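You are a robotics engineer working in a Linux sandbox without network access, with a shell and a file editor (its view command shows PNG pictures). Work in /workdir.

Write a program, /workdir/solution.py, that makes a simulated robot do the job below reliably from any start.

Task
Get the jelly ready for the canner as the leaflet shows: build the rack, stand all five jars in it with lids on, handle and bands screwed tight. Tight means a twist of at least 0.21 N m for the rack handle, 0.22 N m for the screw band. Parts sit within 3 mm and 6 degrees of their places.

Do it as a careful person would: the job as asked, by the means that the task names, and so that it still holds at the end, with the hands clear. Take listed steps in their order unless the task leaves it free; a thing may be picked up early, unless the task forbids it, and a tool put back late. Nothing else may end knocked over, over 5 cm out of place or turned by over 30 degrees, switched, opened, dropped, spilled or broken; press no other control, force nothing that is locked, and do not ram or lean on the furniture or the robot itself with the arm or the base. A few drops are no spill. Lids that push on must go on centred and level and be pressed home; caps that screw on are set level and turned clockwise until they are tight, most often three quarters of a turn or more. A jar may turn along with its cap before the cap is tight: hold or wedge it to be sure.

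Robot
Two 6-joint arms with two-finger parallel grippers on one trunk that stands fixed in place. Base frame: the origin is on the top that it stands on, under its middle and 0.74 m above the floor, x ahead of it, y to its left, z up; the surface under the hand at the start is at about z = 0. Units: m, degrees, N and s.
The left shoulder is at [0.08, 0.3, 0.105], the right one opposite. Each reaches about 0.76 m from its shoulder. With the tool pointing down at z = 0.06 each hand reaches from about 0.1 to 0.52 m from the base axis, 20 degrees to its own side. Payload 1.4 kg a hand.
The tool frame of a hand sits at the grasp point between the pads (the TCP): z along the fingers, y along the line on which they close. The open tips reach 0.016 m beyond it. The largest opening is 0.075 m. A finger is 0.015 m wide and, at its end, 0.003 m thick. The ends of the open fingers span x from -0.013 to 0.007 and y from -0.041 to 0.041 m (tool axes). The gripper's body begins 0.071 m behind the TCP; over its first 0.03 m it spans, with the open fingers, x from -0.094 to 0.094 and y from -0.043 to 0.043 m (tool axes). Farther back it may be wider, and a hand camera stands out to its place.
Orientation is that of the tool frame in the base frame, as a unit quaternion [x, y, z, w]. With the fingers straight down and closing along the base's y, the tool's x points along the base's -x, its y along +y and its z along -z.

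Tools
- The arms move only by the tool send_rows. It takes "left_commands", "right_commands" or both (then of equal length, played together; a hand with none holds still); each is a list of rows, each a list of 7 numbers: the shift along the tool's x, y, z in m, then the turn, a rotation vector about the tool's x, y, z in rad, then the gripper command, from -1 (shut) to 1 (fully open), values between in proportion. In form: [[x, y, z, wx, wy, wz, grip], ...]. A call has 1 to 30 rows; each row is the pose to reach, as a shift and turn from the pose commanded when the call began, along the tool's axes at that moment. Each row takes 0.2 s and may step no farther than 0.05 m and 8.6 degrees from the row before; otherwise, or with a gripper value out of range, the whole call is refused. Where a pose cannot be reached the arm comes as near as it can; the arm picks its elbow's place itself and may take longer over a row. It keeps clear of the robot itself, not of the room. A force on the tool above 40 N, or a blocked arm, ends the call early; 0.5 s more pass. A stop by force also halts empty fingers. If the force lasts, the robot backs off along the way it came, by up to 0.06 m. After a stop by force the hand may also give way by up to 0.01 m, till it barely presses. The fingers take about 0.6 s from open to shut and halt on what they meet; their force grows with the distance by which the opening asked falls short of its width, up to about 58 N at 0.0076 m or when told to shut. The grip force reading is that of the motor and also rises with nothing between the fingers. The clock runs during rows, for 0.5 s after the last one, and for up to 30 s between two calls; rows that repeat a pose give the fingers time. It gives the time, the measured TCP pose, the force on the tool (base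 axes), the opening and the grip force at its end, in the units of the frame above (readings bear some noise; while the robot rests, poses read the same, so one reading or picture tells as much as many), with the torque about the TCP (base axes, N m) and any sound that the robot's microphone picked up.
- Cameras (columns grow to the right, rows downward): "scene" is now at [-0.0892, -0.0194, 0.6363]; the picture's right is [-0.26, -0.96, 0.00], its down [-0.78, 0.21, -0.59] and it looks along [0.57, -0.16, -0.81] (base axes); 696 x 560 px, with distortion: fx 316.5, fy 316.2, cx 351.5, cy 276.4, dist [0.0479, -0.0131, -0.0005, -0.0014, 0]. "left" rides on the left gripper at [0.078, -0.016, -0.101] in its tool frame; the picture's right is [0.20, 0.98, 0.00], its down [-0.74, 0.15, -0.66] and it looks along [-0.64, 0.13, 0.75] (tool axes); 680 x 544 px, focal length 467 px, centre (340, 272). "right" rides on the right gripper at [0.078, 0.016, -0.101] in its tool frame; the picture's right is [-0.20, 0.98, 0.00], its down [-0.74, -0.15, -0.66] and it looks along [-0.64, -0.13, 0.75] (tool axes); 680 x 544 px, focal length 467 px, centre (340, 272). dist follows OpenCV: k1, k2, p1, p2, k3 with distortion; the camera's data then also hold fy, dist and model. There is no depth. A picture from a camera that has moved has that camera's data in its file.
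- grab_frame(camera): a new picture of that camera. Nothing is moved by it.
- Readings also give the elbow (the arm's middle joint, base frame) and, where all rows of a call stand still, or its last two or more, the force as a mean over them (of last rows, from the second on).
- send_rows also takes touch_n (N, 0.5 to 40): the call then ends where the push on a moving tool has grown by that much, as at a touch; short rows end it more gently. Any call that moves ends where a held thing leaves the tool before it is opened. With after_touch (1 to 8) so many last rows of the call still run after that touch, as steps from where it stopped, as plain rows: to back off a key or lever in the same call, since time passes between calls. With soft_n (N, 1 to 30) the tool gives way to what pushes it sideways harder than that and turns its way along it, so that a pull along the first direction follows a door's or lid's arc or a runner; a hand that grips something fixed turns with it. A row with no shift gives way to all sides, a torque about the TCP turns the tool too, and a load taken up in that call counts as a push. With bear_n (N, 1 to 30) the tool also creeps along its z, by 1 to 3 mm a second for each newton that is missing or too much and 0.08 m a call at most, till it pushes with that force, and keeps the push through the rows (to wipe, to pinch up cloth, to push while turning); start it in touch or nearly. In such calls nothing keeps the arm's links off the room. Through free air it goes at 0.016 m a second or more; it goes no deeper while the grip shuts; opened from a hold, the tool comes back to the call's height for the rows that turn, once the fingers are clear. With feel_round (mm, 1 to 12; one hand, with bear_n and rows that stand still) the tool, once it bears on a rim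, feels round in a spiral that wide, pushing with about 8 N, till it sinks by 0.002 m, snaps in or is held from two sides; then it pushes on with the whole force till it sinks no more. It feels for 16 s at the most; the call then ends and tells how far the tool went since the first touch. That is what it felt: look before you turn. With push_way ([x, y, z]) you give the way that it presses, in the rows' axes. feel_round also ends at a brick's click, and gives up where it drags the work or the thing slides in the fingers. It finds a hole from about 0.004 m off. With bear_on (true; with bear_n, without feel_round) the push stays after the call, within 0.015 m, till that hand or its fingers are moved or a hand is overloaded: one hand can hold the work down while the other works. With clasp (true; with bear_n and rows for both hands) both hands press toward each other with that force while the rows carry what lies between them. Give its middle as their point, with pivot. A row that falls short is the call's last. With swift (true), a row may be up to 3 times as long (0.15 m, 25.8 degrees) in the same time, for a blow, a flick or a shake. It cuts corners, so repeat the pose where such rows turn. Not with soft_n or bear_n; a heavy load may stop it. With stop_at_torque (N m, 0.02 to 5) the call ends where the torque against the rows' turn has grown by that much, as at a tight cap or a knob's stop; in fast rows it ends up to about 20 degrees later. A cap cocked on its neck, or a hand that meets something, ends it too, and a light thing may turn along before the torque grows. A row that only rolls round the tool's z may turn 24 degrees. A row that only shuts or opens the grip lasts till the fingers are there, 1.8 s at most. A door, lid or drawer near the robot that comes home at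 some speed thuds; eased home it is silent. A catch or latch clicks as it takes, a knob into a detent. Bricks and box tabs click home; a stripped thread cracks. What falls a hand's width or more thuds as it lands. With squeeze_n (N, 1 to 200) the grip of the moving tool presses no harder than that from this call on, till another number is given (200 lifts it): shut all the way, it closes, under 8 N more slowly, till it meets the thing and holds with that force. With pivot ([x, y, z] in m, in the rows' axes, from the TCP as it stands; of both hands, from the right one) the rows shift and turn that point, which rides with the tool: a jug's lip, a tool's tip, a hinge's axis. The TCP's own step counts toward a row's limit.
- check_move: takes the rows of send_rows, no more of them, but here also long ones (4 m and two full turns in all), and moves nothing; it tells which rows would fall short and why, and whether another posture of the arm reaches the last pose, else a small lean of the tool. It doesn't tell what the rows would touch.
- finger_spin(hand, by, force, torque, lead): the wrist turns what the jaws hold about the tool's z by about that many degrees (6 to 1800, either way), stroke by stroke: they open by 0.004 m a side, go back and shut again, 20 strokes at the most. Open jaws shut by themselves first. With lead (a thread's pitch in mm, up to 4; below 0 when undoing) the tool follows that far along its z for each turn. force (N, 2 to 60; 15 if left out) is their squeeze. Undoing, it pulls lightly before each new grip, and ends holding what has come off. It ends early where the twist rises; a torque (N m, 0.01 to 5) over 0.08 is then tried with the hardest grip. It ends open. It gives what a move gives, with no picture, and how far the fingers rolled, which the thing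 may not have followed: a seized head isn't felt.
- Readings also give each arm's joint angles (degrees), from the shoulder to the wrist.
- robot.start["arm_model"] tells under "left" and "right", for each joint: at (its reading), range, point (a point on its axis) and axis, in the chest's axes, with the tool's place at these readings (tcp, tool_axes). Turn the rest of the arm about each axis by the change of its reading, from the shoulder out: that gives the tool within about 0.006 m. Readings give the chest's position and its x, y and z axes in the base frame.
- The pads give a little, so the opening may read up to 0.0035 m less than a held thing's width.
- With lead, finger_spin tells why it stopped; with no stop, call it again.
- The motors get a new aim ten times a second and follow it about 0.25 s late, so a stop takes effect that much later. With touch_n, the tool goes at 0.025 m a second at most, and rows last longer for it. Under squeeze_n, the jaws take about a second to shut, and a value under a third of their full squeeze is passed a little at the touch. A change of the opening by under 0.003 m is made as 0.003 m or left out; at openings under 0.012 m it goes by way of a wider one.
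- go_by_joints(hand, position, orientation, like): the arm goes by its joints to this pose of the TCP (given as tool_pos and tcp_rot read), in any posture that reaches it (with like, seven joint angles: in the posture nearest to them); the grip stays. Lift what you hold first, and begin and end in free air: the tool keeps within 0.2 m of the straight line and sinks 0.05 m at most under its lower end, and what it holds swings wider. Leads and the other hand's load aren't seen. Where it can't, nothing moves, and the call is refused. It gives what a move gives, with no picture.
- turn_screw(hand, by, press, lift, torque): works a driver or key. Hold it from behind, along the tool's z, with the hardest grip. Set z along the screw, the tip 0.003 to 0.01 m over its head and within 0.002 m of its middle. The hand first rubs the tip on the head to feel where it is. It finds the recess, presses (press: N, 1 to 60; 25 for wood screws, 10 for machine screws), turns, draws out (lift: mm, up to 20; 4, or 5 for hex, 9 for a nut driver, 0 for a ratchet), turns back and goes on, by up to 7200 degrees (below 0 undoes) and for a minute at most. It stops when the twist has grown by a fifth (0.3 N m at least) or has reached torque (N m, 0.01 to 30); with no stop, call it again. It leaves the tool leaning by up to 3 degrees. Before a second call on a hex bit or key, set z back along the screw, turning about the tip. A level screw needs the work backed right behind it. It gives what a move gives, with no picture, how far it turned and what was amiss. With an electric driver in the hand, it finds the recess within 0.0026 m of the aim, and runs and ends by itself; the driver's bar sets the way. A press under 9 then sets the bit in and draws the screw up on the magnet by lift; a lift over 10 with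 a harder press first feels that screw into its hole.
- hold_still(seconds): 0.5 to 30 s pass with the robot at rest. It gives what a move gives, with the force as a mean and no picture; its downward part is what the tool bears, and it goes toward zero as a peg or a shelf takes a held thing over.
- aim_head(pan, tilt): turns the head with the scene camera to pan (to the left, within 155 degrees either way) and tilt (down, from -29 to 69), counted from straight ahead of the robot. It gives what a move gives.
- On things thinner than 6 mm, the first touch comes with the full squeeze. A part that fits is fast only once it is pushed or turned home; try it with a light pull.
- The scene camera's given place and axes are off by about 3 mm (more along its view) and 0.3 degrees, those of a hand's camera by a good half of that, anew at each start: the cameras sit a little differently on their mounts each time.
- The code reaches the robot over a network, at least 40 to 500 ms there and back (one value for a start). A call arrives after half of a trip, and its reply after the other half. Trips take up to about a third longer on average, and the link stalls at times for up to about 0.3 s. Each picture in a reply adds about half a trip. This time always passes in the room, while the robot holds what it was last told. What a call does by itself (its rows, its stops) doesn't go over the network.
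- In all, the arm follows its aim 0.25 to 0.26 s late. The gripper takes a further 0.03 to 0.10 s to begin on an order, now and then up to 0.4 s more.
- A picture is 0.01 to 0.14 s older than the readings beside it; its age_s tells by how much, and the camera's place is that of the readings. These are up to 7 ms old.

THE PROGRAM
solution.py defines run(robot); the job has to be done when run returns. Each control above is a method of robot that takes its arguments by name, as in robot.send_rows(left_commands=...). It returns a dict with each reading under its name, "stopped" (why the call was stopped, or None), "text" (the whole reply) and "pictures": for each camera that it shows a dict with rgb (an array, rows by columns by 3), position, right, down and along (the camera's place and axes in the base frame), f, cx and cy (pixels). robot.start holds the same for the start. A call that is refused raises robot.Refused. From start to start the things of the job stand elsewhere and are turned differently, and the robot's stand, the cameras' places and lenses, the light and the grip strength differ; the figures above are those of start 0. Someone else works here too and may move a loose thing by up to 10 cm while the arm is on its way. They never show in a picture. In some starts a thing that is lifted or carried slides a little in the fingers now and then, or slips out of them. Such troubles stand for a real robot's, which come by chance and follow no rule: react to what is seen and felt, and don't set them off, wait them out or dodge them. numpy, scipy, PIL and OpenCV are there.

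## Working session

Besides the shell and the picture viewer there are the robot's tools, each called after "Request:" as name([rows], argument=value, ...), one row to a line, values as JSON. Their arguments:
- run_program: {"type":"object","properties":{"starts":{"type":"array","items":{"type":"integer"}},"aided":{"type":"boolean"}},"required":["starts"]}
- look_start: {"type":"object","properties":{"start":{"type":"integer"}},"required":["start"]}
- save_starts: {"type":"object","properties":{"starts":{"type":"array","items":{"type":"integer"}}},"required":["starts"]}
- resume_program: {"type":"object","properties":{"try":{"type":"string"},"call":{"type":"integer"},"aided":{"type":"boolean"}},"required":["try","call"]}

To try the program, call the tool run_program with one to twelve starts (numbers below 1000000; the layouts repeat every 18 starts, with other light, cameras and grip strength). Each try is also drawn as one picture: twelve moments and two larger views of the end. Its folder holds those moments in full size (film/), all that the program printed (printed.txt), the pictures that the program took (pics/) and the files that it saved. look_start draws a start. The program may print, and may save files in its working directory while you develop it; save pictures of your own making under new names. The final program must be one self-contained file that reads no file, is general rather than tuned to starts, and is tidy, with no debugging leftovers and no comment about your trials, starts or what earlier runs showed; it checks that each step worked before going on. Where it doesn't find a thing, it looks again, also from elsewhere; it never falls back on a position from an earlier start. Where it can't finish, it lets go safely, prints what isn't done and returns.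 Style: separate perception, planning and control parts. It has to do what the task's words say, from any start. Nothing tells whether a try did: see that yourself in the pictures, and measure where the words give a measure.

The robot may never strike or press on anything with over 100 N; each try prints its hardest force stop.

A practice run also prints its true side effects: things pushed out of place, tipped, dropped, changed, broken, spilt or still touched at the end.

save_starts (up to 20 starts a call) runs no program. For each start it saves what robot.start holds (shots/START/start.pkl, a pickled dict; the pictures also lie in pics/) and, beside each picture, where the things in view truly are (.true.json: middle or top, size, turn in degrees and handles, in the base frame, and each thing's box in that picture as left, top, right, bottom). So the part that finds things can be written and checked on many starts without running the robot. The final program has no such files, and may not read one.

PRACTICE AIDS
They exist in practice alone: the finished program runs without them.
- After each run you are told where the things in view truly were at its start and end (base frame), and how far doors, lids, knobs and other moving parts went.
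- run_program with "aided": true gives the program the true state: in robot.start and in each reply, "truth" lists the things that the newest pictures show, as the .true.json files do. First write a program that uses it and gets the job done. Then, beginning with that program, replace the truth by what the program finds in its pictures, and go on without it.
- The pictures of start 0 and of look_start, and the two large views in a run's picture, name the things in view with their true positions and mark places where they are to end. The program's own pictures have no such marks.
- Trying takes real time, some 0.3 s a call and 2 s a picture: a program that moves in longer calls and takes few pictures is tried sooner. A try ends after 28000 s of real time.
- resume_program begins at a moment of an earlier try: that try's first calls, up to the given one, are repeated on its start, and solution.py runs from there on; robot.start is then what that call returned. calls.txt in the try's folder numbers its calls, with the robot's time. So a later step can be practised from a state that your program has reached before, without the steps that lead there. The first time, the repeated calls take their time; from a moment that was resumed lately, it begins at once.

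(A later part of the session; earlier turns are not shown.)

```bash
cd /workdir/dev/src; cat 41_hand*
```

```text
# ---------------------------------------------------------------------------
# Control: what a hand can do with a part
# ---------------------------------------------------------------------------

HARDEST_GRIP = 60
HANDLE_TWIST, BAND_TWIST = 0.3, 0.43    # N m as felt, well over what counts as tight

# How a part is offered to its place, try by try: tipped by so many degrees, nearer to the camera and aside in mm.
PLAIN_OFFERS = ((0, 0, 0), (0, 0, 0), (0, 0.8, 0), (0, -0.8, 0), (0, 0, 0.8), (0, 0, -0.8), (0, 1.5, 0), (0, -1.5, 0))
OFFERS = {LID: ((0, 0, 0), (0, 0, 1.2), (0, 0, -1.2), (0, 0, 0)),
          BAND: ((6, 0.7, 0), (0, 0, 0), (10, 1, 0), (6, 1.2, 0), (0, 0.5, 0), (6, 0.3, 0), (0, -0.5, 0), (10, 0.4, 0),
                 (6, 0.7, 0.6), (6, 0.7, -0.6), (6, -0.2, 0), (10, 1.6, 0))}


class Hand(Arm):
    def __init__(self, link, side, world):
        super().__init__(link, side)
        self.world = world
        self.cargo, self.grip = None, None    # the part that it holds, in tool axes, and how

    @property
    def foot(self):
        return self.cargo.frame[:3, 3]

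    @property
    def carried(self):
        return self.tool @ self.cargo.frame

    @property
    def ahead(self):
        """The level direction that leads away from the camera."""
        return unit(np.cross(self.tool[:3, 1], UP))

    @property
    def lean(self):
        """The angle in degrees that the hand makes with its cargo's axis."""
        return np.degrees(np.arctan2(-self.cargo.frame[0, 2], -self.cargo.frame[2, 2]))

    @property
    def mover(self):
        return Mover(self.model, self.grip.width if self.cargo else self.opening, self.cargo)

    def holds(self, grip):
        return abs(self.width + 0.001 - grip.width) < 0.0035

    # Getting about

    def go(self, tool, room=None):
        """Goes to a pose by a free route."""
        corners = self.mover.route(self.tool, tool, room or Room(self.world.columns()))
        if corners is None:
            raise Setback(f'the {self.side} arm finds no free way')
        note('go', legs=[round(100 * span(a, b)) for a, b in zip(corners, corners[1:])], to=tool)  #dev
        for a, b in zip(corners, corners[1:]):
            self.drive(a, b, span(a, b) / (0.032 if self.cargo else 0.042))
            if np.abs(self.q - b).max() > 0.04:
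                note('ASTRAY', by=np.degrees(self.q - b))  #dev
                self.reset_aim()
                self.drive(self.q, b, 2)

    def park(self):
        if travel(self.tool, parked(self.side)) > 0.08:
            self.go(parked(self.side))

    def retreat(self, far=0.035):
        """Draws the fingers back along their length, as far as the arm can."""
        for tool in (backed(self.tool, far * share) for share in (1, 0.7, 0.4)):
            if self.model.joints(tool, 0) is not None:
                return self.move(tool)

    # Taking up and setting down

    def close_on(self, part, grip, tool, squeeze):
        """Goes the last of the way and grips. Returns the part's pose in tool axes."""
        for _ in range(2):
            self.move(tool, 0.01)
            if np.linalg.norm(gap(self.tool, tool)[:3]) < 0.002:
                break
        if travel(self.tool, tool) > 0.015:
            raise Setback(f"the hand doesn't get to the {part.kind.name}")
        before = self.tool  #dev
        with suppress(Setback):
            self.shut(squeeze)
        note('shut', width=self.width * 1e3, miss=gap(tool, before), moved=gap(before, self.tool))  #dev
        if not self.holds(grip):
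            raise Setback(f'the fingers missed the {part.kind.name}')
        held = inverse(self.tool) @ part.frame
        return shifted(held, -apply(held, grip.height * UP) * (0, 1, 0))

    def seize(self, part, grip, tool):
        """Makes a part its cargo. A lid has to lie at the very tips, or they would land on the jar before it does."""
        held = self.close_on(part, grip, tool, grip.squeeze)
        if part.kind is LID and (too_deep := grip.depth - held[2, 3]) > 0.0016:
            self.open(grip.width + 0.008)
            held = self.close_on(part, grip, backed(tool, too_deep / 3), grip.squeeze)
        self.cargo, self.grip, self.load = Part(part.kind, held), grip, part.kind.weight

    def take(self, part, grip, tool, backs=(APPROACH, APPROACH / 2)):
        """Comes up to a part, looking at it from these distances, and grips it."""
        self.opening = grip.opening
        self.go(backed(tool, backs[0]))
        for count in range(5):
            before, seen = part.frame, locate(self.look(), self.world, part, 0.008 if count else 0.02)
            if seen is None:
                self.world.lose(part)
                raise Setback(f'the {part.kind.name} is not where it was')
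            part.frame, part.sure, tool = seen, True, seen @ inverse(before) @ tool
            if seen[:3, 2] @ before[:3, 2] < 0.85 or part.kind is LID and seen[2, 3] < before[2, 3] - 0.006:
                raise Setback(f'the {part.kind.name} lies otherwise than it seemed to')
            if count >= len(backs) - 1 and distance(*(apply(f, grip.height * UP) for f in (before, seen))) < 0.004:
                break
            room = Room(self.world.columns(part))
            if part in self.world.loose and self.mover.crowding(backed(tool, 0, 0.004), room)[0] > 1:
                better = stance(self.model, part.kind, grip, Spot(seen, empty=False), inverse(seen) @ tool, room)[1]
                tool = tool if better is None else better
            self.go(backed(tool, backs[min(count + 1, len(backs) - 1)]))
        try:
            self.seize(part, grip, tool)
        except Setback:
            part.misses += 1
            if part.misses % 3 == 0:
                self.world.lose(part)
            raise
        self.world.take(part)

    def lift(self):
        """Raises the cargo from where it stood or lay, and clear of the stud or the rings if that was in the rack."""
        if self.world.in_rack(self.carried[:3, 3]):
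            lowest = hull_points(self.cargo.kind, self.carried)[:, 2].min()
            self.move(backed(self.tool, 0, max(self.cargo.kind.entry + HOVER - lowest, 0.01)), 0.008)
        else:
            self.move(lifted(self.carried, self.tool), 0.012)

    def rise_to(self, height):
        self.move(self.model.tool(self.landing(self.q, self.foot, height)), 0.006)

    def see_cargo(self):
        """Looks how the cargo sits in the fingers. Returns the view with the cargo masked, or None if that's hidden."""
        view = self.look()
        if not self.holds(self.grip):
            raise Setback(f'the {self.cargo.kind.name} has slipped')
        hide_nearer(view, [part for part in self.world.racked() if part.kind is HANDLE], self.carried[:3, 3])
        if (held := locate_in_hand(view, self.tool, self.cargo, self.grip)) is None:
            return None
        self.cargo.frame = held
        hide_part(view, Part(self.cargo.kind, self.carried))
        return view

    def over(self, frame, height):
        """The tool's pose from which the shoulder alone would lower the cargo by this height into that pose."""
        q = self.model.joints(frame @ inverse(self.cargo.frame), 0)
        if q is None:
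            raise Setback(f'the place for the {self.cargo.kind.name} is out of reach')
        return self.model.tool(self.landing(q, self.foot, frame[2, 3] + height))

    def facing(self, spot, room):
        """The pose that the cargo is to take at a spot: that way round which suits the arm."""
        tool = stance(self.model, self.cargo.kind, self.grip, spot, inverse(self.cargo.frame), room)[1]
        if tool is None:
            raise Setback(f'no room to put the {self.cargo.kind.name} down')
        return tool @ self.cargo.frame

    def let_go(self):
        self.cargo, self.load = None, 0.0
        self.press(0)
        self.open(self.grip.opening)
        self.retreat()

    def set_down(self, spot):
        """Brings the cargo to a resting spot and lowers it till it stands."""
        kind, frame = self.cargo.kind, self.facing(spot, Room(self.world.columns()))
        self.go(self.over(frame, 0.025))
        self.see_cargo()
        self.move(self.over(frame, HOVER))
        self.lower(self.foot, frame[2, 3] - 0.008)
        note('set down', at=self.carried, truth=(kind, frame))  #dev
        self.world.loose.append(Part(kind, shifted(frame, -spot.above * UP), sure=not spot.above))
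        self.let_go()

    def abandon(self):
        """Lowers the cargo onto whatever is below it and lets go."""
        with suppress(Setback):
            self.lower(self.foot, -0.005, touch_n=6)
        self.world.drop(Part(self.cargo.kind, self.carried))
        self.let_go()

    # Putting into the rack

    def aim_at(self, place, spin):
        """Hovers with the cargo till it and its place show in line. Returns its entry pose and the last view."""
        world, kind = self.world, self.cargo.kind
        rise, hover = pose(place=(kind.entry - kind.seat) * UP), HOVER + 0.012 * (kind is BAND)
        entry = world.rack @ world.seat(kind, place) @ rise @ spin
        for count in range(5):
            tool = self.over(entry, hover)
            if travel(self.tool, tool) > 0.03:
                self.go(tool)
            else:
                self.move(tool)
            if (view := self.see_cargo()) is None or (seat := locate_seat(view, world, kind, place)) is None:
                hover += 0.005
                continue
            entry = levelled(seat @ rise) @ spin
            miss = gap(self.model.tool(self.landing(self.q, self.foot, entry[2, 3])) @ self.cargo.frame, entry)
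            note('aim', miss=miss)  #dev
            if count > 2 or np.linalg.norm(miss[:3]) < 0.0025 and np.linalg.norm(miss[3:]) < 0.03:
                return entry, view
        raise Setback(f"the {kind.name} or its place doesn't show")

    def feel_down(self, entry, depth):
        """Lowers the cargo through its entry pose, by that depth at most. Returns how far it has gone in."""
        self.trim(self.foot, entry[:3, 3], self.cargo.kind.slack)
        sunk = entry[2, 3] - self.lower(self.foot, entry[2, 3] - depth)
        note('lowered', sunk=1e3 * sunk, off=1e3 * (self.carried - entry)[:2, 3], truth=(self.cargo.kind, entry))  #dev
        return sunk

    def slide_in(self, entry):
        """Lowers the cargo onto the stud or into its ring. Returns whether it went all the way."""
        depth = self.cargo.kind.entry - self.cargo.kind.seat
        if self.feel_down(entry, 0.01) < 0.005:
            return False
        self.move(shifted(entry, -depth * UP) @ inverse(self.cargo.frame), 0.006)
        self.press(3)
        note('slid', above=1e3 * (self.carried[2, 3] - entry[2, 3] + depth))  #dev
        if self.carried[2, 3] < entry[2, 3] - depth + 0.0035:
            return True
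        self.move(backed(entry @ inverse(self.cargo.frame), 0, 0.005), 0.006)
        return False

    def lay_on(self, entry):
        """Lowers the lid till it, or a fingertip beside it, is on the jar's rim. Returns whether that is so."""
        return self.feel_down(entry, 0.006) > -0.0042

    def start_on(self, entry):
        """Sets the handle on the stud and gives it a first turn. Returns whether it stands on the thread."""
        self.feel_down(entry, 0.009)
        self.turn(entry, -FIRST_TURN, push=-5 * UP)
        self.press(1)
        rack = None if (view := self.see_cargo()) is None else locate_rack(view, self.world)
        stud = entry[:3, 3] if rack is None else apply(rack, STUD_TOP * UP)
        note('turned on', foot=(self.carried[:3, 3] - stud) * 1e3, truth=(HANDLE, entry))  #dev
        if distance(self.carried[:3, 3], stud) < 0.00135:
            return True
        self.turn(entry, FIRST_TURN + 0.1, push=0 * UP)
        return False

    def tilt_on(self, entry):
        """Lowers the band over its lid, near side first if it is tipped. Returns whether it has sunk onto the thread."""
        tipped_over = np.hypot(*entry[:2, 2]) > 0.05
        if self.feel_down(entry, 0.005) > (-0.0015 if tipped_over else 0.0015):
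            level = shifted(levelled(self.carried, entry[2, 3] - 0.0085), 0.0005 * tipped_over * self.ahead)
            self.pass_through([blend(self.tool, level @ inverse(self.cargo.frame), k / 6) for k in range(1, 7)])
        self.press(3)
        self.see_cargo()
        note('tilted on', foot=1e3 * (self.carried - entry)[:3, 3], truth=(BAND, entry))  #dev
        return self.carried[2, 3] < entry[2, 3] - 0.0037

    def jar_follows(self, place):
        """Raises the band a little. If its jar comes along, it stands that back and returns True."""
        low = self.carried[2, 3]
        self.rise_to(low + 0.016)
        if (view := self.see_cargo()) is None or not hangs_on(view, self.world, self.carried, place):
            return False
        self.lower(self.foot, low - 0.003)
        return True

    def offer(self, place, spin):
        """One try at getting the cargo into its place. Returns whether it is in; if not, it hovers over it again."""
        kind = self.cargo.kind
        entry, view = self.aim_at(place, spin)
        if (beneath := {HANDLE: DIVIDER, BAND: LID}.get(kind)) and shows_amiss(view, self.world, beneath, place):
            self.rise_to(self.carried[2, 3] + 0.008)
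            if (view := self.see_cargo()) is not None and shows_amiss(view, self.world, beneath, place):
                self.world.unseat(beneath, place)
                raise Setback(f"the {beneath.name} doesn't sit well")
        if {HANDLE: self.start_on, LID: self.lay_on, BAND: self.tilt_on}.get(kind, self.slide_in)(entry):
            return True
        if kind is BAND:
            return self.jar_follows(place)
        self.rise_to(self.carried[2, 3] + 0.012)
        return False

    def put_in(self, place, room):
        """Brings the cargo to its place in the rack and lets go once it sits there."""
        world, kind = self.world, self.cargo.kind
        seat = world.rack @ world.seat(kind, place)
        frame = self.facing(Spot(seat, place), room)
        across = unit((frame @ inverse(self.cargo.frame))[:3, 1] * (1, 1, 0))
        for tilt, nearer, aside in OFFERS.get(kind, PLAIN_OFFERS):
            shift = (aside * across - nearer * np.cross(across, UP)) / 1000
            offered = pose(rot(-np.radians(tilt) * across) @ frame[:3, :3], frame[:3, 3] + shift)
            if self.offer(place, inverse(seat) @ offered):
                world.put(kind, place)
                return self.let_go()
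            if not kind.seat_leans[0] - 5 < self.lean < kind.seat_leans[1] + 5:
                raise Setback(f'the {kind.name} has swivelled in the fingers')
        raise Setback(f"the {kind.name} doesn't go into its place")

    # Screwing

    def sight(self, part, place):
        """Looks where a part in the rack stands now. Returns whether it shows."""
        if (seen := locate_racked(self.look(), self.world, part.kind.shape, part.frame, place)) is not None:
            part.frame = pose(part.frame[:3, :3], seen[:3, 3])
        return seen is not None

    def stroke(self, part, hold, halts, push):
        """Grips a part in the rack and turns it clockwise, halting at these angles to feel the twist.

        Lets go and returns True as soon as that has been high twice; else it turns back for the next stroke."""
        grip, made, high = part.kind.grips[0], 0, 0
        self.close_on(part, grip, part.frame @ hold, HARDEST_GRIP)
        start = self.tool
        for angle in halts:
            self.turn(part.frame, made - angle, turned(start, part.frame, -made), -push * UP)
            made, high = angle, (high + 1) * (self.twist_about(part.frame) > HANDLE_TWIST)
            note('stroke', deg=np.degrees(made), z=part.frame[2, 3] * 1e3, twist=self.twist_about(part.frame), force=self.force, truth=(part.kind, part.frame), truth2=('plate', part.frame))  #dev
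            if high == 2:
                break
        self.press(0)
        self.open(grip.width + TURNING_PLAY)
        if high < 2:
            self.turn(part.frame, made, backed(turned(part.frame @ hold, part.frame, -made), 0.008))
        return high == 2

    def wring(self, holder):
        """Turns the band of a jar whose glass the other hand holds, by one stroke. Returns whether both feel it tight."""
        start, jar = self.tool, self.carried
        idle = np.array([hand.twist_about(jar) for hand in (self, holder)])
        with suppress(Setback):
            for angle in np.linspace(0, TWIST, 9)[1:]:
                self.pass_through([turned(start, jar, -angle)], 0 * UP)
                felt = np.abs([hand.twist_about(jar) for hand in (self, holder)] - idle)
                note('wring', deg=np.degrees(angle), felt=felt, idle=idle, force=np.r_[self.force, holder.force], w=1e3 * np.array([self.width, holder.width]), truth=(BAND, jar), truth2=(JAR, jar))  #dev
                if felt.mean() > BAND_TWIST and felt.min() > BAND_TWIST / 2 or felt[0] > 2 * BAND_TWIST:
                    return True
        return False

    def grip_afresh(self, holder, jar, hold):
        """Lets the other hand bear the jar, turns back, and takes its band again with this pose in its frame."""
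        self.press(0)
        self.load = 0.0
        self.open(self.grip.width + TURNING_PLAY)
        self.move(backed(jar.frame @ hold, 0.006))
        if (seen := locate_carried(self.look(), holder, jar.frame)) is not None:
            jar.frame = seen
        self.seize(jar, self.grip, jar.frame @ hold)
```

```bash
cd /workdir/dev/src; cat 40_arm*
```

```text
# ---------------------------------------------------------------------------
# Control: one arm
# ---------------------------------------------------------------------------

FRICTION = np.radians([0.3, 0.75, 0.5, 0.45, 0.52, 0.48])    # how far a moving joint trails its aim
FLEX = np.radians([0, 0.03, 0.02, 0.45, 0.4, 0])              # bend beyond the motor, per N m
BACKLASH = np.radians([0.18, 0.06, 0.04, 0.03, 0.1, 0.04])
STAND_TILT = np.array([0, -0.016, 0])
STIFFNESS = np.array([80, 80, 80, 40, 10, 10.0])             # N m a radian


def eased(rows):
    """Shares of a way, one for each row, that slow down toward its end."""
    return np.sin(np.linspace(0, 0.45 * np.pi, int(1.4 * rows) + 3)[1:]) / np.sin(0.45 * np.pi)


class ArmModel:
    """What lies between an arm's readings and where its hand and camera truly are."""

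    # The unknowns: offsets of the joints, the camera's seat, the links' flex, and the shift and tilt of the whole arm.
    SPREAD = np.r_[np.repeat([0.01, 0.04, 0.0004, 0.003], 3), 0.6, 1.5, 0.3, 0.6, np.full(3, 0.003), 0.005, 0.005]

    def __init__(self, side, mount, home, values=None):
        """At the joint readings `home`, those of the start, the tool is about where it is read to be."""
        self.side, self.home = side, home
        self.values = np.zeros(len(self.SPREAD)) if values is None else values
        self.offset = self.values[:6]
        self.mount = mount @ nudge(self.values[6:12])
        self.flex = FLEX * (1 + np.r_[0, self.values[12:16], 0])
        tilt = pose(rot(np.r_[self.values[19:21], 0] + STAND_TILT))
        astray = forward(side, self.true_joints(home, 0), tilt) - forward(side, home)
        self.stand = shifted(tilt, self.values[16:19] - astray[:3, 3])

    def links(self, q):
        return link_frames(self.side, q, self.stand)

    def tool(self, q):
        return forward(self.side, q, self.stand)

    def true_joints(self, read, ways, torques=None):
        torques = gravity_torques(read) if torques is None else torques
        return read + self.offset + self.flex * torques - BACKLASH * ways

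    def read_joints(self, true, ways=0):
        read = true - self.offset
        return read - self.flex * gravity_torques(read) + BACKLASH * ways

    def joints(self, tool, margin=0.02):
        """Joints for a true tool pose if the arm can get there, else None."""
        q = solve_joints(self.side, inverse(self.stand) @ tool)
        if q is None:
            return None
        read = q - self.offset
        return q if np.all((read > JOINT_LOW + margin) & (read < JOINT_HIGH - margin)) else None


class Setback(Exception):
    """A step has not gone as planned."""


class Link:
    """The line to the robot. It passes each reply on to both arms."""

    def __init__(self, robot):
        self.robot, self.arms = robot, []

    def call(self, name, **arguments):
        """Uses one of the robot's controls. Returns why that ended early, if it did."""
        try:
            reply = getattr(self.robot, name)(**arguments)
        except self.robot.Refused as refusal:
            raise Setback(f'refused: {refusal}') from refusal
        for arm in self.arms:
            arm.take_reading(reply)
        return reply.get('stopped')

    def picture(self, camera):
        return self.robot.grab_frame(camera=camera)['pictures'][camera]


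class Arm:
    """Moves one arm in true coordinates, leading each soft joint by what it trails."""

    def __init__(self, link, side):
        self.link, self.side = link, side
        self.opening, self.load = FULL_OPENING, 0.0
        self.ways, self.bias, self.friction = np.zeros(6), np.zeros(6), FRICTION.copy()
        self.take_reading(link.robot.start)
        self.aim = self.read.copy()
        self.model = ArmModel(side, camera_mount(side), self.read)
        link.arms.append(self)

    def take_reading(self, reply):
        side = self.side
        angles = np.array(reply[side + '_joint angles'], float)[[0, 1, 3, 4, 5, 6]] - (0, 0, 90, 90, 90, 0)
        q = np.radians(angles) * ((-1, 1, 1, 1, -1, -1) if side == 'left' else 1)
        told = pose(Rotation.from_quat(reply[side + '_tcp_rot']).as_matrix(), reply[side + '_tool_pos'])
        weights = np.array([10, 10, 10, 1, 1, 1.0])
        system = np.vstack([jacobian(side, q) * weights[:, None], np.eye(6)])
        self.read = q + np.linalg.lstsq(system, np.r_[gap(forward(side, q), told) * weights, np.zeros(6)],
                                        rcond=None)[0]
        self.width = reply[side + '_gripper_width']
        self.force = np.array(reply[side + '_wrist_force'])
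        self.torque = np.array(reply[side + '_torque'])

    @property
    def q(self):
        return self.model.true_joints(self.read, self.ways)

    @property
    def tool(self):
        return self.model.tool(self.q)

    def send(self, aims, **options):
        """Plays a list of joint aims."""
        tools, grip = [forward(self.side, self.aim)], float(np.clip(2 * self.opening / FULL_OPENING - 1, -1, 1))
        for aim in aims:
            start, end = tools[-1], forward(self.side, np.clip(aim, JOINT_LOW, JOINT_HIGH))
            step = gap(start, end)
            parts = int(max(np.linalg.norm(step[:3]) / 0.049, np.linalg.norm(step[3:]) / 0.147)) + 1
            tools += [blend(start, end, (k + 1) / parts) for k in range(parts)]
        for k in range(0, len(tools) - 1, 30):
            steps = [inverse(tools[k]) @ tool for tool in tools[k + 1:k + 31]]
            rows = [[*step[:3, 3].tolist(), *rotvec(step[:3, :3]).tolist(), grip] for step in steps]
            if stopped := self.link.call('send_rows', **{self.side + '_commands': rows}, **options):
                note('stopped', stopped, force=self.force, torque=self.torque, at=self.tool)  #dev
                for arm in self.link.arms:
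                    arm.reset_aim()
                raise Setback(f'the {self.side} arm was stopped: {stopped}')
        self.aim = np.clip(aims[-1], JOINT_LOW, JOINT_HIGH)

    def reset_aim(self):
        """Commands the present pose, or one near it, since a stopped call leaves the commanded one unknown."""
        present = np.clip(self.read + self.bias, JOINT_LOW, JOINT_HIGH)
        for share in (0, 0.03, 0.08, 0):
            self.aim = present + share * (self.model.home - present)
            tool = forward(self.side, self.aim)
            with suppress(Setback):
                self.link.call('go_by_joints', hand=self.side, position=tool[:3, 3].tolist(),
                               orientation=Rotation.from_matrix(tool[:3, :3]).as_quat().tolist())
                return

    def follow(self, path, push=None):
        """Runs through true joint positions, one a row, pressing with the force `push`."""
        last, ways, aims = self.q, self.ways.copy(), []
        moved = np.zeros(6)
        for q in path:
            moving = np.abs(q - last) > 0.002
            moved = np.where(moving & (np.sign(q - last) != ways), 0, moved) + np.abs(q - last) * moving
            ways = np.where(moving, np.sign(q - last), ways)
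            last = np.where(moving, q, last)
            aims.append(self.model.read_joints(q, ways) + self.sag(q, push) + self.friction * ways * (moved > 0))
        self.send(aims)
        self.ways = ways
        if push is None:
            surplus = (self.aim - self.read - self.sag(last) - self.friction * ways) * (moved > 0.03)
            self.bias += 0.25 * np.clip(surplus, -0.006, 0.006)
            self.friction += 0.1 * np.clip(surplus, -0.006, 0.006) * ways

    def sag(self, q, push=None):
        """How far the aim has to lie beyond q to bear the load and to press."""
        force = self.load * UP + (0 if push is None else push)
        return self.bias + jacobian(self.side, q)[:3].T @ force / STIFFNESS

    def pass_through(self, tools, push=None):
        """Runs through true tool poses, one a row."""
        path = [self.model.joints(tool, -0.03) for tool in tools]
        if any(q is None for q in path):
            raise Setback(f"a pose is out of the {self.side} arm's reach")
        self.follow(path, push)

    def move(self, tool, step=0.02):
        """Goes straight to a true tool pose, easing into it."""
        start = self.tool
        way = gap(start, tool)
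        rows = max(np.linalg.norm(way[:3]) / step, np.linalg.norm(way[3:]) / 0.14)
        self.pass_through([blend(start, tool, part) for part in eased(rows)])

    def drive(self, start, end, rows):
        """Runs straight from one joint position to another in about so many rows, easing into it."""
        self.follow(start + np.outer(eased(rows), end - start))

    def turn(self, frame, angle, start=None, push=None):
        """Turns the tool about the axis of a frame, from where it is or from the pose given."""
        start = self.tool if start is None else start
        angles = np.linspace(0, angle, int(abs(angle) / 0.13) + 2)[1:]
        self.pass_through([turned(start, frame, part) for part in angles], push)

    def press(self, force):
        """Presses down with this force where it is; with none, it takes the strain off what it touches."""
        self.follow([self.q] * 2, push=-force * UP)

    def open(self, width):
        self.opening = width
        self.send([self.aim])

    def shut(self, squeeze):
        self.opening = 0.0
        self.send([self.aim], squeeze_n=squeeze)

    def landing(self, q, point, height):
        """These joints with the shoulder alone turned till a point of the tool is at that height."""
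        q = q.copy()
        for _ in range(3):
            at = apply(self.model.tool(q), point)
            q[1] += (at[2] - height) / max(shoulder_lever(self.side, q, at), 0.08)
        return q

    def trim(self, point, goal, slack):
        """Makes small moves of the wrist till the shoulder alone would lower a point of the tool onto the goal.

        Friction lets a joint stop anywhere near its aim, but always in the same place if it comes from one side."""
        lead = np.zeros(6)
        for attempt in range(9):
            q = self.landing(self.q, point, goal[2])
            landed, tolerance = apply(self.model.tool(q), point), slack + 0.00005 * attempt
            miss = (goal - landed)[:2]
            if np.linalg.norm(miss) < tolerance:
                break
            axes, points = joint_lines(self.model.links(q))
            levers = np.cross(axes, landed - points)[:, :2]
            for joints in ([5], [3, 5], [4, 5], [3, 4]):
                change = np.linalg.lstsq(levers[joints].T, miss, rcond=None)[0]
                if np.linalg.norm(levers[joints].T @ change - miss) < 0.7 * tolerance and np.abs(change).max() < 0.035:
                    break
            wanted, end = self.read[joints] + change, self.read + self.sag(self.q)
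            end[joints] += change + 0.8 * self.friction[joints] + lead[joints]
            back = end.copy()
            back[joints] -= np.radians(2.2)
            self.send([back, back, (back + end) / 2, end])
            self.ways[joints] = 1
            lead[joints] += (wanted - self.read[joints]) / (attempt + 1.5)
        note('trim', n=attempt, miss=miss * 1e3)  #dev

    def lower(self, point, height, **options):
        """Slowly lowers a point of the tool toward a height, by the shoulder alone. Returns how low it has got.

        The joints are so soft that a centimetre too far presses with a few newtons only."""
        q = self.q
        end = self.read + self.sag(q) + self.landing(q, point, height) - q + self.friction * (0, 1, 0, 0, 0, 0)
        rows = int(abs(apply(self.tool, point)[2] - height) / 0.002) + 2
        self.send(np.linspace(self.aim, end, rows)[1:], **options)
        self.ways[1] = 1
        return apply(self.tool, point)[2]

    def twist_about(self, frame):
        """The torque on the hand about a frame's axis."""
        return (self.torque + np.cross(self.tool[:3, 3] - frame[:3, 3], self.force)) @ frame[:3, 2]

    def look(self):
        view = View(self.link.picture(self.side), self.tool @ self.model.mount)
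        hide_hand(view, self.tool, self.width)
        return view
```

```bash
cd /workdir/dev/src; cat 31_plan*
```

```text
# ---------------------------------------------------------------------------
# Planning: grasps, and the hops by which a part gets to its place
# ---------------------------------------------------------------------------

CROWDING_COSTS = (0, 0.7, 2.5, 7)
HOP_COST = 3.0
APPROACH, HOVER, TURNING_PLAY = 0.06, 0.016, 0.01
BAND_TILT, TWIST, FIRST_TURN = np.radians([10, 33, 70])
END_FOR_END = pose(rot((0, np.pi, 0)), 0.026 * UP)    # the spacer is the same either way up


@dataclass
class Spot:
    """A pose for a part: its place in the rack if that has a number, else somewhere outside it."""

    frame: np.ndarray
    place: int = None
    cost: float = 0.0
    empty: bool = True    # the part is yet to be lowered onto it
    above: float = 0.0    # how far that pose lies over the one in which the part comes to rest


@dataclass
class Hop:
    """One arm takes a part, which lies at `frame`, and brings it to a spot."""

    part: Part
    frame: np.ndarray
    side: str
    grip: Grip
    lean: float
    tool: np.ndarray
    spot: Spot
    cost: float


def grasp(grip, lean, phase=0):
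    """The tool's pose in the frame of a part that it holds."""
    return backed(tool_pose(grip.height * UP, np.radians(phase), np.radians(lean)), grip.depth)


def turned(tool, frame, angle):
    """The tool's pose after the part at `frame` has been turned about its axis."""
    return frame @ pose(rot(UP * angle)) @ inverse(frame) @ tool


def tipped(tool, centre, angle):
    """The tool's pose when it leans farther by turning about a point."""
    return pose(rot(-angle * tool[:3, 1]), centre) @ shifted(tool, -centre)


def lifted(frame, tool):
    """The tool's pose after it has lifted a part from where it stood or lay."""
    return backed(tool, 0, 0.025) if abs(frame[2, 2]) > 0.7 else backed(tool, 0.02, 0.012)


def picking_poses(frame, tool):
    return [backed(tool, 0, 0.004), backed(tool, APPROACH), backed(tool, APPROACH / 2), lifted(frame, tool)]


def seating_poses(kind, frame, tool):
    poses = [backed(tool, 0, 0.002), backed(tool, 0, kind.entry - kind.seat + HOVER), backed(tool, 0.035)]
    if kind is HANDLE:
        poses += [backed(turned(tool, frame, -FIRST_TURN * part), 0, 0.005) for part in (0.35, 0.7, 1.05)]
    if kind is BAND:
        poses.append(backed(tipped(tool, frame[:3, 3], BAND_TILT), 0, 0.01))
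    return poses


def strain(q, tool):
    """How awkward a posture is."""
    spare = np.minimum(q - JOINT_LOW, JOINT_HIGH - q)
    return 0.25 * q[5] ** 2 + 0.6 * q[4] ** 2 + 3 * tool[2, 1] ** 2 + 5 * np.sum(np.maximum(0.25 - spare, 0))


def stance(model, kind, grip, spot, hold, room):
    """The cost and the tool pose of the best way round to hold a part so at a spot."""
    mover, options, best = Mover(model, grip.opening, looking=True), [], (np.inf, None)
    for k in range(kind.folds):
        tool = spot.frame @ pose(rot(UP * 2 * np.pi * k / kind.folds)) @ hold
        if abs(tool[2, 1]) < 0.52 and (q := model.joints(tool, 0.07)) is not None:
            if not spot.empty or shoulder_lever(model.side, q, spot.frame[:3, 3]) > 0.12:
                options.append((strain(q, tool), k, tool))
    for cost, _, tool in sorted(options):
        worst = 0
        for passed in picking_poses(spot.frame, tool) if spot.place is None else seating_poses(kind, spot.frame, tool):
            if worst >= len(CROWDING_COSTS) or cost + CROWDING_COSTS[worst] >= best[0]:
                break
            worst = max(worst, mover.crowding(passed, room, 0.04)[0])
        if worst < len(CROWDING_COSTS) and cost + CROWDING_COSTS[worst] < best[0]:
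            best = cost + CROWDING_COSTS[worst], tool
    return best


def parked(side):
    """A pose in which an arm hides nothing of the work from the head."""
    return forward(side, np.radians([112 * np.sign(BASES[side][1]), 10, -15, -15, 0, 0]))


def first_reached(model, tools):
    """Yields the first of these poses that the arm can take with ease, if there is one."""
    for tool in tools:
        if (q := model.joints(tool, 0.05)) is not None and leeway(model.side, q - model.offset) > LEEWAYS[1]:
            yield tool
            return


def lookouts(model):
    """Poses from which a hand's camera sees the table, first of all what the arm's base hides from the head."""
    base, outward = BASES[model.side], np.sign(BASES[model.side][1])
    for radius, height, turn, lean in ((0.125, 0.11, 0.55, -0.17), (0.22, 0.15, 0, -0.05), (0.3, 0.19, 0, 0.3)):
        for swing in np.radians([55, 5, -45]) * outward:
            tools = (tool_pose(base + (radius + more) * heading(swing) + height * UP, swing + turn * outward, lean + more)
                     for more in np.arange(0, 0.1, 0.01))
            yield from first_reached(model, tools)


def plate_lookouts(model, middle):
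    """Unlike postures in which a hand's camera sees the plate."""
    toward, far = bearing(middle - BASES[model.side]), distance(middle, BASES[model.side])
    for turn, back, height, lean in ((0, 0.14, 0.17, 10), (-55, 0.08, 0.16, 12), (-30, 0.04, 0.15, 25), (0, 0.18, 0.21, 25),
                                     (30, 0.04, 0.15, 25), (55, 0.08, 0.16, 12), (0, 0.08, 0.14, 5)):
        yaw = toward + np.radians(turn) * min(1, 0.3 / far) ** 1.5
        tools = (pose(rot(np.radians(lean + 40 * more) * heading(toward - np.pi / 2)) @ tool_pose(0, yaw)[:3, :3],
                      middle - (back + more) * heading(yaw) + height * UP) for more in np.arange(0, 0.3, 0.01))
        yield from first_reached(model, tools)


class Planner:
    def __init__(self, world, models, shunned):
        self.world, self.models, self.shunned = world, models, shunned

    def seat_room(self, kind, place):
        """The room without what belongs in this place."""
        return Room(self.world.columns(skip=place) if kind.count > 1 else self.world.columns(without=kind))

    def free_points(self, room, radius, count):
        """Level spots near the rack that have free space of this radius and more round them."""
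        world, sides = self.world, [mat[1, 3] for mat in self.world.mats]
        free = cv2.distanceTransform((room.tops[-1] < MAT_TOP + 1e-3).view(np.uint8), cv2.DIST_L2, 5) * Room.CELL
        points = np.array([(x, y, 0) for x in np.arange(0.13, world.leaflet[0, 3] - 0.05, 0.015)
                           for y in np.arange(min(sides) - 0.1, max(sides) + 0.1, 0.015)])
        from_rack = np.hypot(*(points - world.rack[:3, 3])[:, :2].T)
        spare = np.minimum(free[room.cells(points)], from_rack - PLATE_RADIUS) - radius
        chosen = []
        for k in np.argsort(from_rack - 2 * np.minimum(spare, 0.05)):
            if (len(chosen) < count and spare[k] > 0.02 and abs(world.inside_mat(points[k])) > min(radius, 0.045) + 0.012
                    and all(distance(points[k], other) > 0.065 for other in chosen)):
                chosen.append(points[k] + world.ground(points[k]) * UP)
        return chosen

    def rests(self, part, room):
        """Spots where a part may be set down on its way. A lid is best taken up again from a puck."""
        kind = part.kind
        if kind is LID:
            spots = [Spot(pose(place=puck * (1, 1, 0) + (PUCK_TOP + 0.002) * UP)) for puck in self.world.pucks
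                     if all(distance(puck, other.middle) > 0.045 for other in self.world.loose if other is not part)]
            return spots + [Spot(shifted(LID.falls[0], point), cost=6) for point in self.free_points(room, 0.022, 4)]
        spots = [Spot(pose(place=point), cost=2 * (kind is HANDLE))
                 for point in self.free_points(room, kind.hull[0][0], 14)]
        if kind in (SPACER, HANDLE) or kind.falls and kind in self.world.upset:
            half, radius = kind.hull[-1][2] / 2, max(map(first, kind.hull))
            spots += [Spot(shifted(rest, point), cost=1 + 4 * bool(kind.falls))
                      for point in self.free_points(room, max(half, radius) + 0.01, 5)
                      for rest in lying(half, radius, range(0, 360, 45))]
        return spots

    def nearest_rest(self, side, cargo, grip):
        """The best spot for setting down what a hand holds, from a little height if the hand is in the way, or None."""
        room, hold = Room(self.world.columns()), inverse(cargo.frame)
        for above in (0, 0.008, 0.02):
            spots = [replace(spot, frame=shifted(spot.frame, above * UP), above=above) for spot in self.rests(cargo, room)]
            costs = [stance(self.models[side], cargo.kind, grip, spot, hold, room)[0] + spot.cost for spot in spots]
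            if min(costs, default=np.inf) < np.inf:
                return spots[np.argmin(costs)]
        return None

    def holds(self, kind, spot, room):
        """For each arm and grasp, the cost and the tool pose of holding a part at this spot."""
        found, grips = {}, [grip for grip in kind.grips if not grip.rescue or kind in self.world.upset]
        for side, grip in itertools.product(SIDES, grips if spot.place is None else grips[:1]):
            if distance(spot.frame[:3, 3], BASES[side]) > 0.72:
                continue
            for lean, phase in itertools.product(grip.leans, range(0, 360 // kind.folds, 12)):
                hold = grasp(grip, lean, phase)
                if (kind.shape.contains(apply(hold, hand_points(side, grip.width + 0.003))).any()
                        or spot.place is not None and not kind.seat_leans[0] <= lean <= kind.seat_leans[1]):
                    continue
                cost, tool = stance(self.models[side], kind, grip, spot, hold, room)
                if tool is not None:
                    slant = np.arccos(min(-tool[2, 2], 1)) if spot.place is None else kind.fussy * np.radians(lean)
                    found[side, grip, lean, phase] = cost + spot.cost + slant ** 2 + self.shunned[kind, side, lean], tool
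        return found

    def next_hop(self, kind, places):
        """The first hop of the cheapest way to get one of the loose parts of a kind into one of these places."""
        parts = self.world.lying_about(kind)
        parts = [part for part in parts if self.world.in_rack(part.middle)] or parts
        rooms = {part: Room(self.world.columns(part)) for part in parts}
        picks = [(part, frame, self.holds(kind, Spot(frame, empty=False), rooms[part])) for part in parts
                 for frame in [part.frame] + [part.frame @ END_FOR_END] * (kind is SPACER)]
        picks, onward = [pick for pick in picks if pick[2]], {}
        for place in places:
            spot = Spot(self.world.rack @ self.world.seat(kind, place), place)
            self.merge(onward, spot, self.holds(kind, spot, self.seat_room(kind, place)), 0)
        best = self.cheapest(picks, onward)
        if not picks or best and best.cost < 2 * HOP_COST:
            return best
        part = min(picks, key=lambda pick: min(map(first, pick[2].values())))[0]
        rests = [(spot, self.holds(kind, spot, rooms[part])) for spot in self.rests(part, rooms[part])]
        for _ in range(3):
            before = dict(onward)
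            for spot, holds in rests:
                rest = min((cost + before[key][0] for key, (cost, _) in holds.items() if key in before), default=np.inf)
                self.merge(onward, spot, holds, rest + HOP_COST)
        by_rests = self.cheapest([pick for pick in picks if pick[0] is part], onward)
        return min(filter(None, (best, by_rests)), key=lambda hop: hop.cost, default=None)

    @staticmethod
    def merge(onward, spot, holds, rest):
        """Notes this spot as the one to go to with each grasp for which it is the cheapest so far."""
        for key, (cost, _) in holds.items():
            if cost + rest < onward.get(key, (np.inf,))[0]:
                onward[key] = cost + rest, spot

    @staticmethod
    def cheapest(picks, onward):
        hops = [Hop(part, frame, *key[:3], tool, onward[key][1], cost + onward[key][0])
                for part, frame, holds in picks for key, (cost, tool) in holds.items() if key in onward]
        return min(hops, key=lambda hop: hop.cost, default=None)

    def turning(self, kind, place, frame):
        """The arm, tool pose and angle for the longest clockwise strokes on a part in the rack, or None."""
        room, grip, options, step = self.seat_room(kind, place), kind.grips[0], [], np.pi / 18
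        for side, lean in itertools.product(SIDES, LEANS):
            mover, looker = (Mover(self.models[side], grip.width + TURNING_PLAY, None, looking) for looking in (0, 1))
            tools = [turned(frame @ grasp(grip, lean), frame, -k * step) for k in range(36)]
            crowding = np.array([mover.crowding(tool, room, 0.07)[0] for tool in tools])
            for start, tool in enumerate(tools):
                at_start = max(looker.crowding(backed(tool, back), room, 0.07)[0] for back in (0.01, 0.025))
                for count in range(3, 19 if kind is HANDLE else 10):
                    if (worst := max(at_start, np.roll(crowding, -start)[:count + 1].max())) >= len(CROWDING_COSTS):
                        break
                    middle = tools[(start + count // 2) % 36]
                    cost = (25 / count + CROWDING_COSTS[int(worst)] + 2 * np.radians(lean) ** 2
                            + strain(mover.model.joints(middle), middle))
                    options.append((cost, side, tool, count * step))
        return min(options, key=first)[1:] if options else None

    def lifts(self, place):
        """The arms, leans and tool poses that can take a sealed jar out of its ring, the best first."""
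        spot = Spot(self.world.rack @ self.world.placed[SEALED_JAR, place], place)
        holds = self.holds(SEALED_JAR, spot, self.seat_room(SEALED_JAR, place))
        return [(side, lean, tool) for (side, _, lean, _), (_, tool) in sorted(holds.items(), key=lambda h: h[1][0])]

    def meeting(self, side, held, room):
        """Where one hand can twist a jar's band while the other holds its glass.

        Returns the first one's pose and the other's in the jar's frame, or None."""
        other, width = opposite(side), SEALED_JAR.grips[0].width + TURNING_PLAY
        twister, bare = Mover(self.models[side], width, Part(SEALED_JAR, held)), Mover(self.models[side], width)
        holder, best = Mover(self.models[other], FULL_OPENING), (0.012, None)
        for z, tilt, x, y in itertools.product((0.08, 0.11, 0.14), (35, 50), (0.2, 0.16, 0.24, 0.28),
                                               (0.06, 0.12, 0, -0.06)):
            foot = np.array([x, np.sign(BASES[side][1]) * y, z])
            toward = bearing(foot - BASES[other])
            jar = pose(rot(np.radians(tilt) * heading(toward + np.pi / 2)), foot)
            for lean in (85, 70):
                hold = jar @ grasp(GLASS_GRIP, lean + tilt, np.degrees(toward))
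                crowding, q = holder.crowding(hold, room, 0.15)
                if crowding or holder.crowding(backed(hold, APPROACH), room, 0.1)[0]:
                    continue
                body = cKDTree(holder.body(hold, q))
                for spin in np.radians(range(0, 360, 20)):
                    tools = [turned(jar @ inverse(held), jar, spin - angle) for angle in (0, TWIST / 2, TWIST)]
                    states = [twister.crowding(tool, room, 0.1) for tool in tools]
                    if not any(crowding for crowding, _ in states):
                        arms = np.vstack([bare.body(tool, q) for tool, (_, q) in zip(tools, states)])
                        between = min(body.query(arms, distance_upper_bound=0.04)[0].min(), 0.04)
                        best = max(best, (between, (tools[0], inverse(tools[0] @ held) @ hold)), key=first)
            if best[0] > 0.026:
                break
        return best[1]
```

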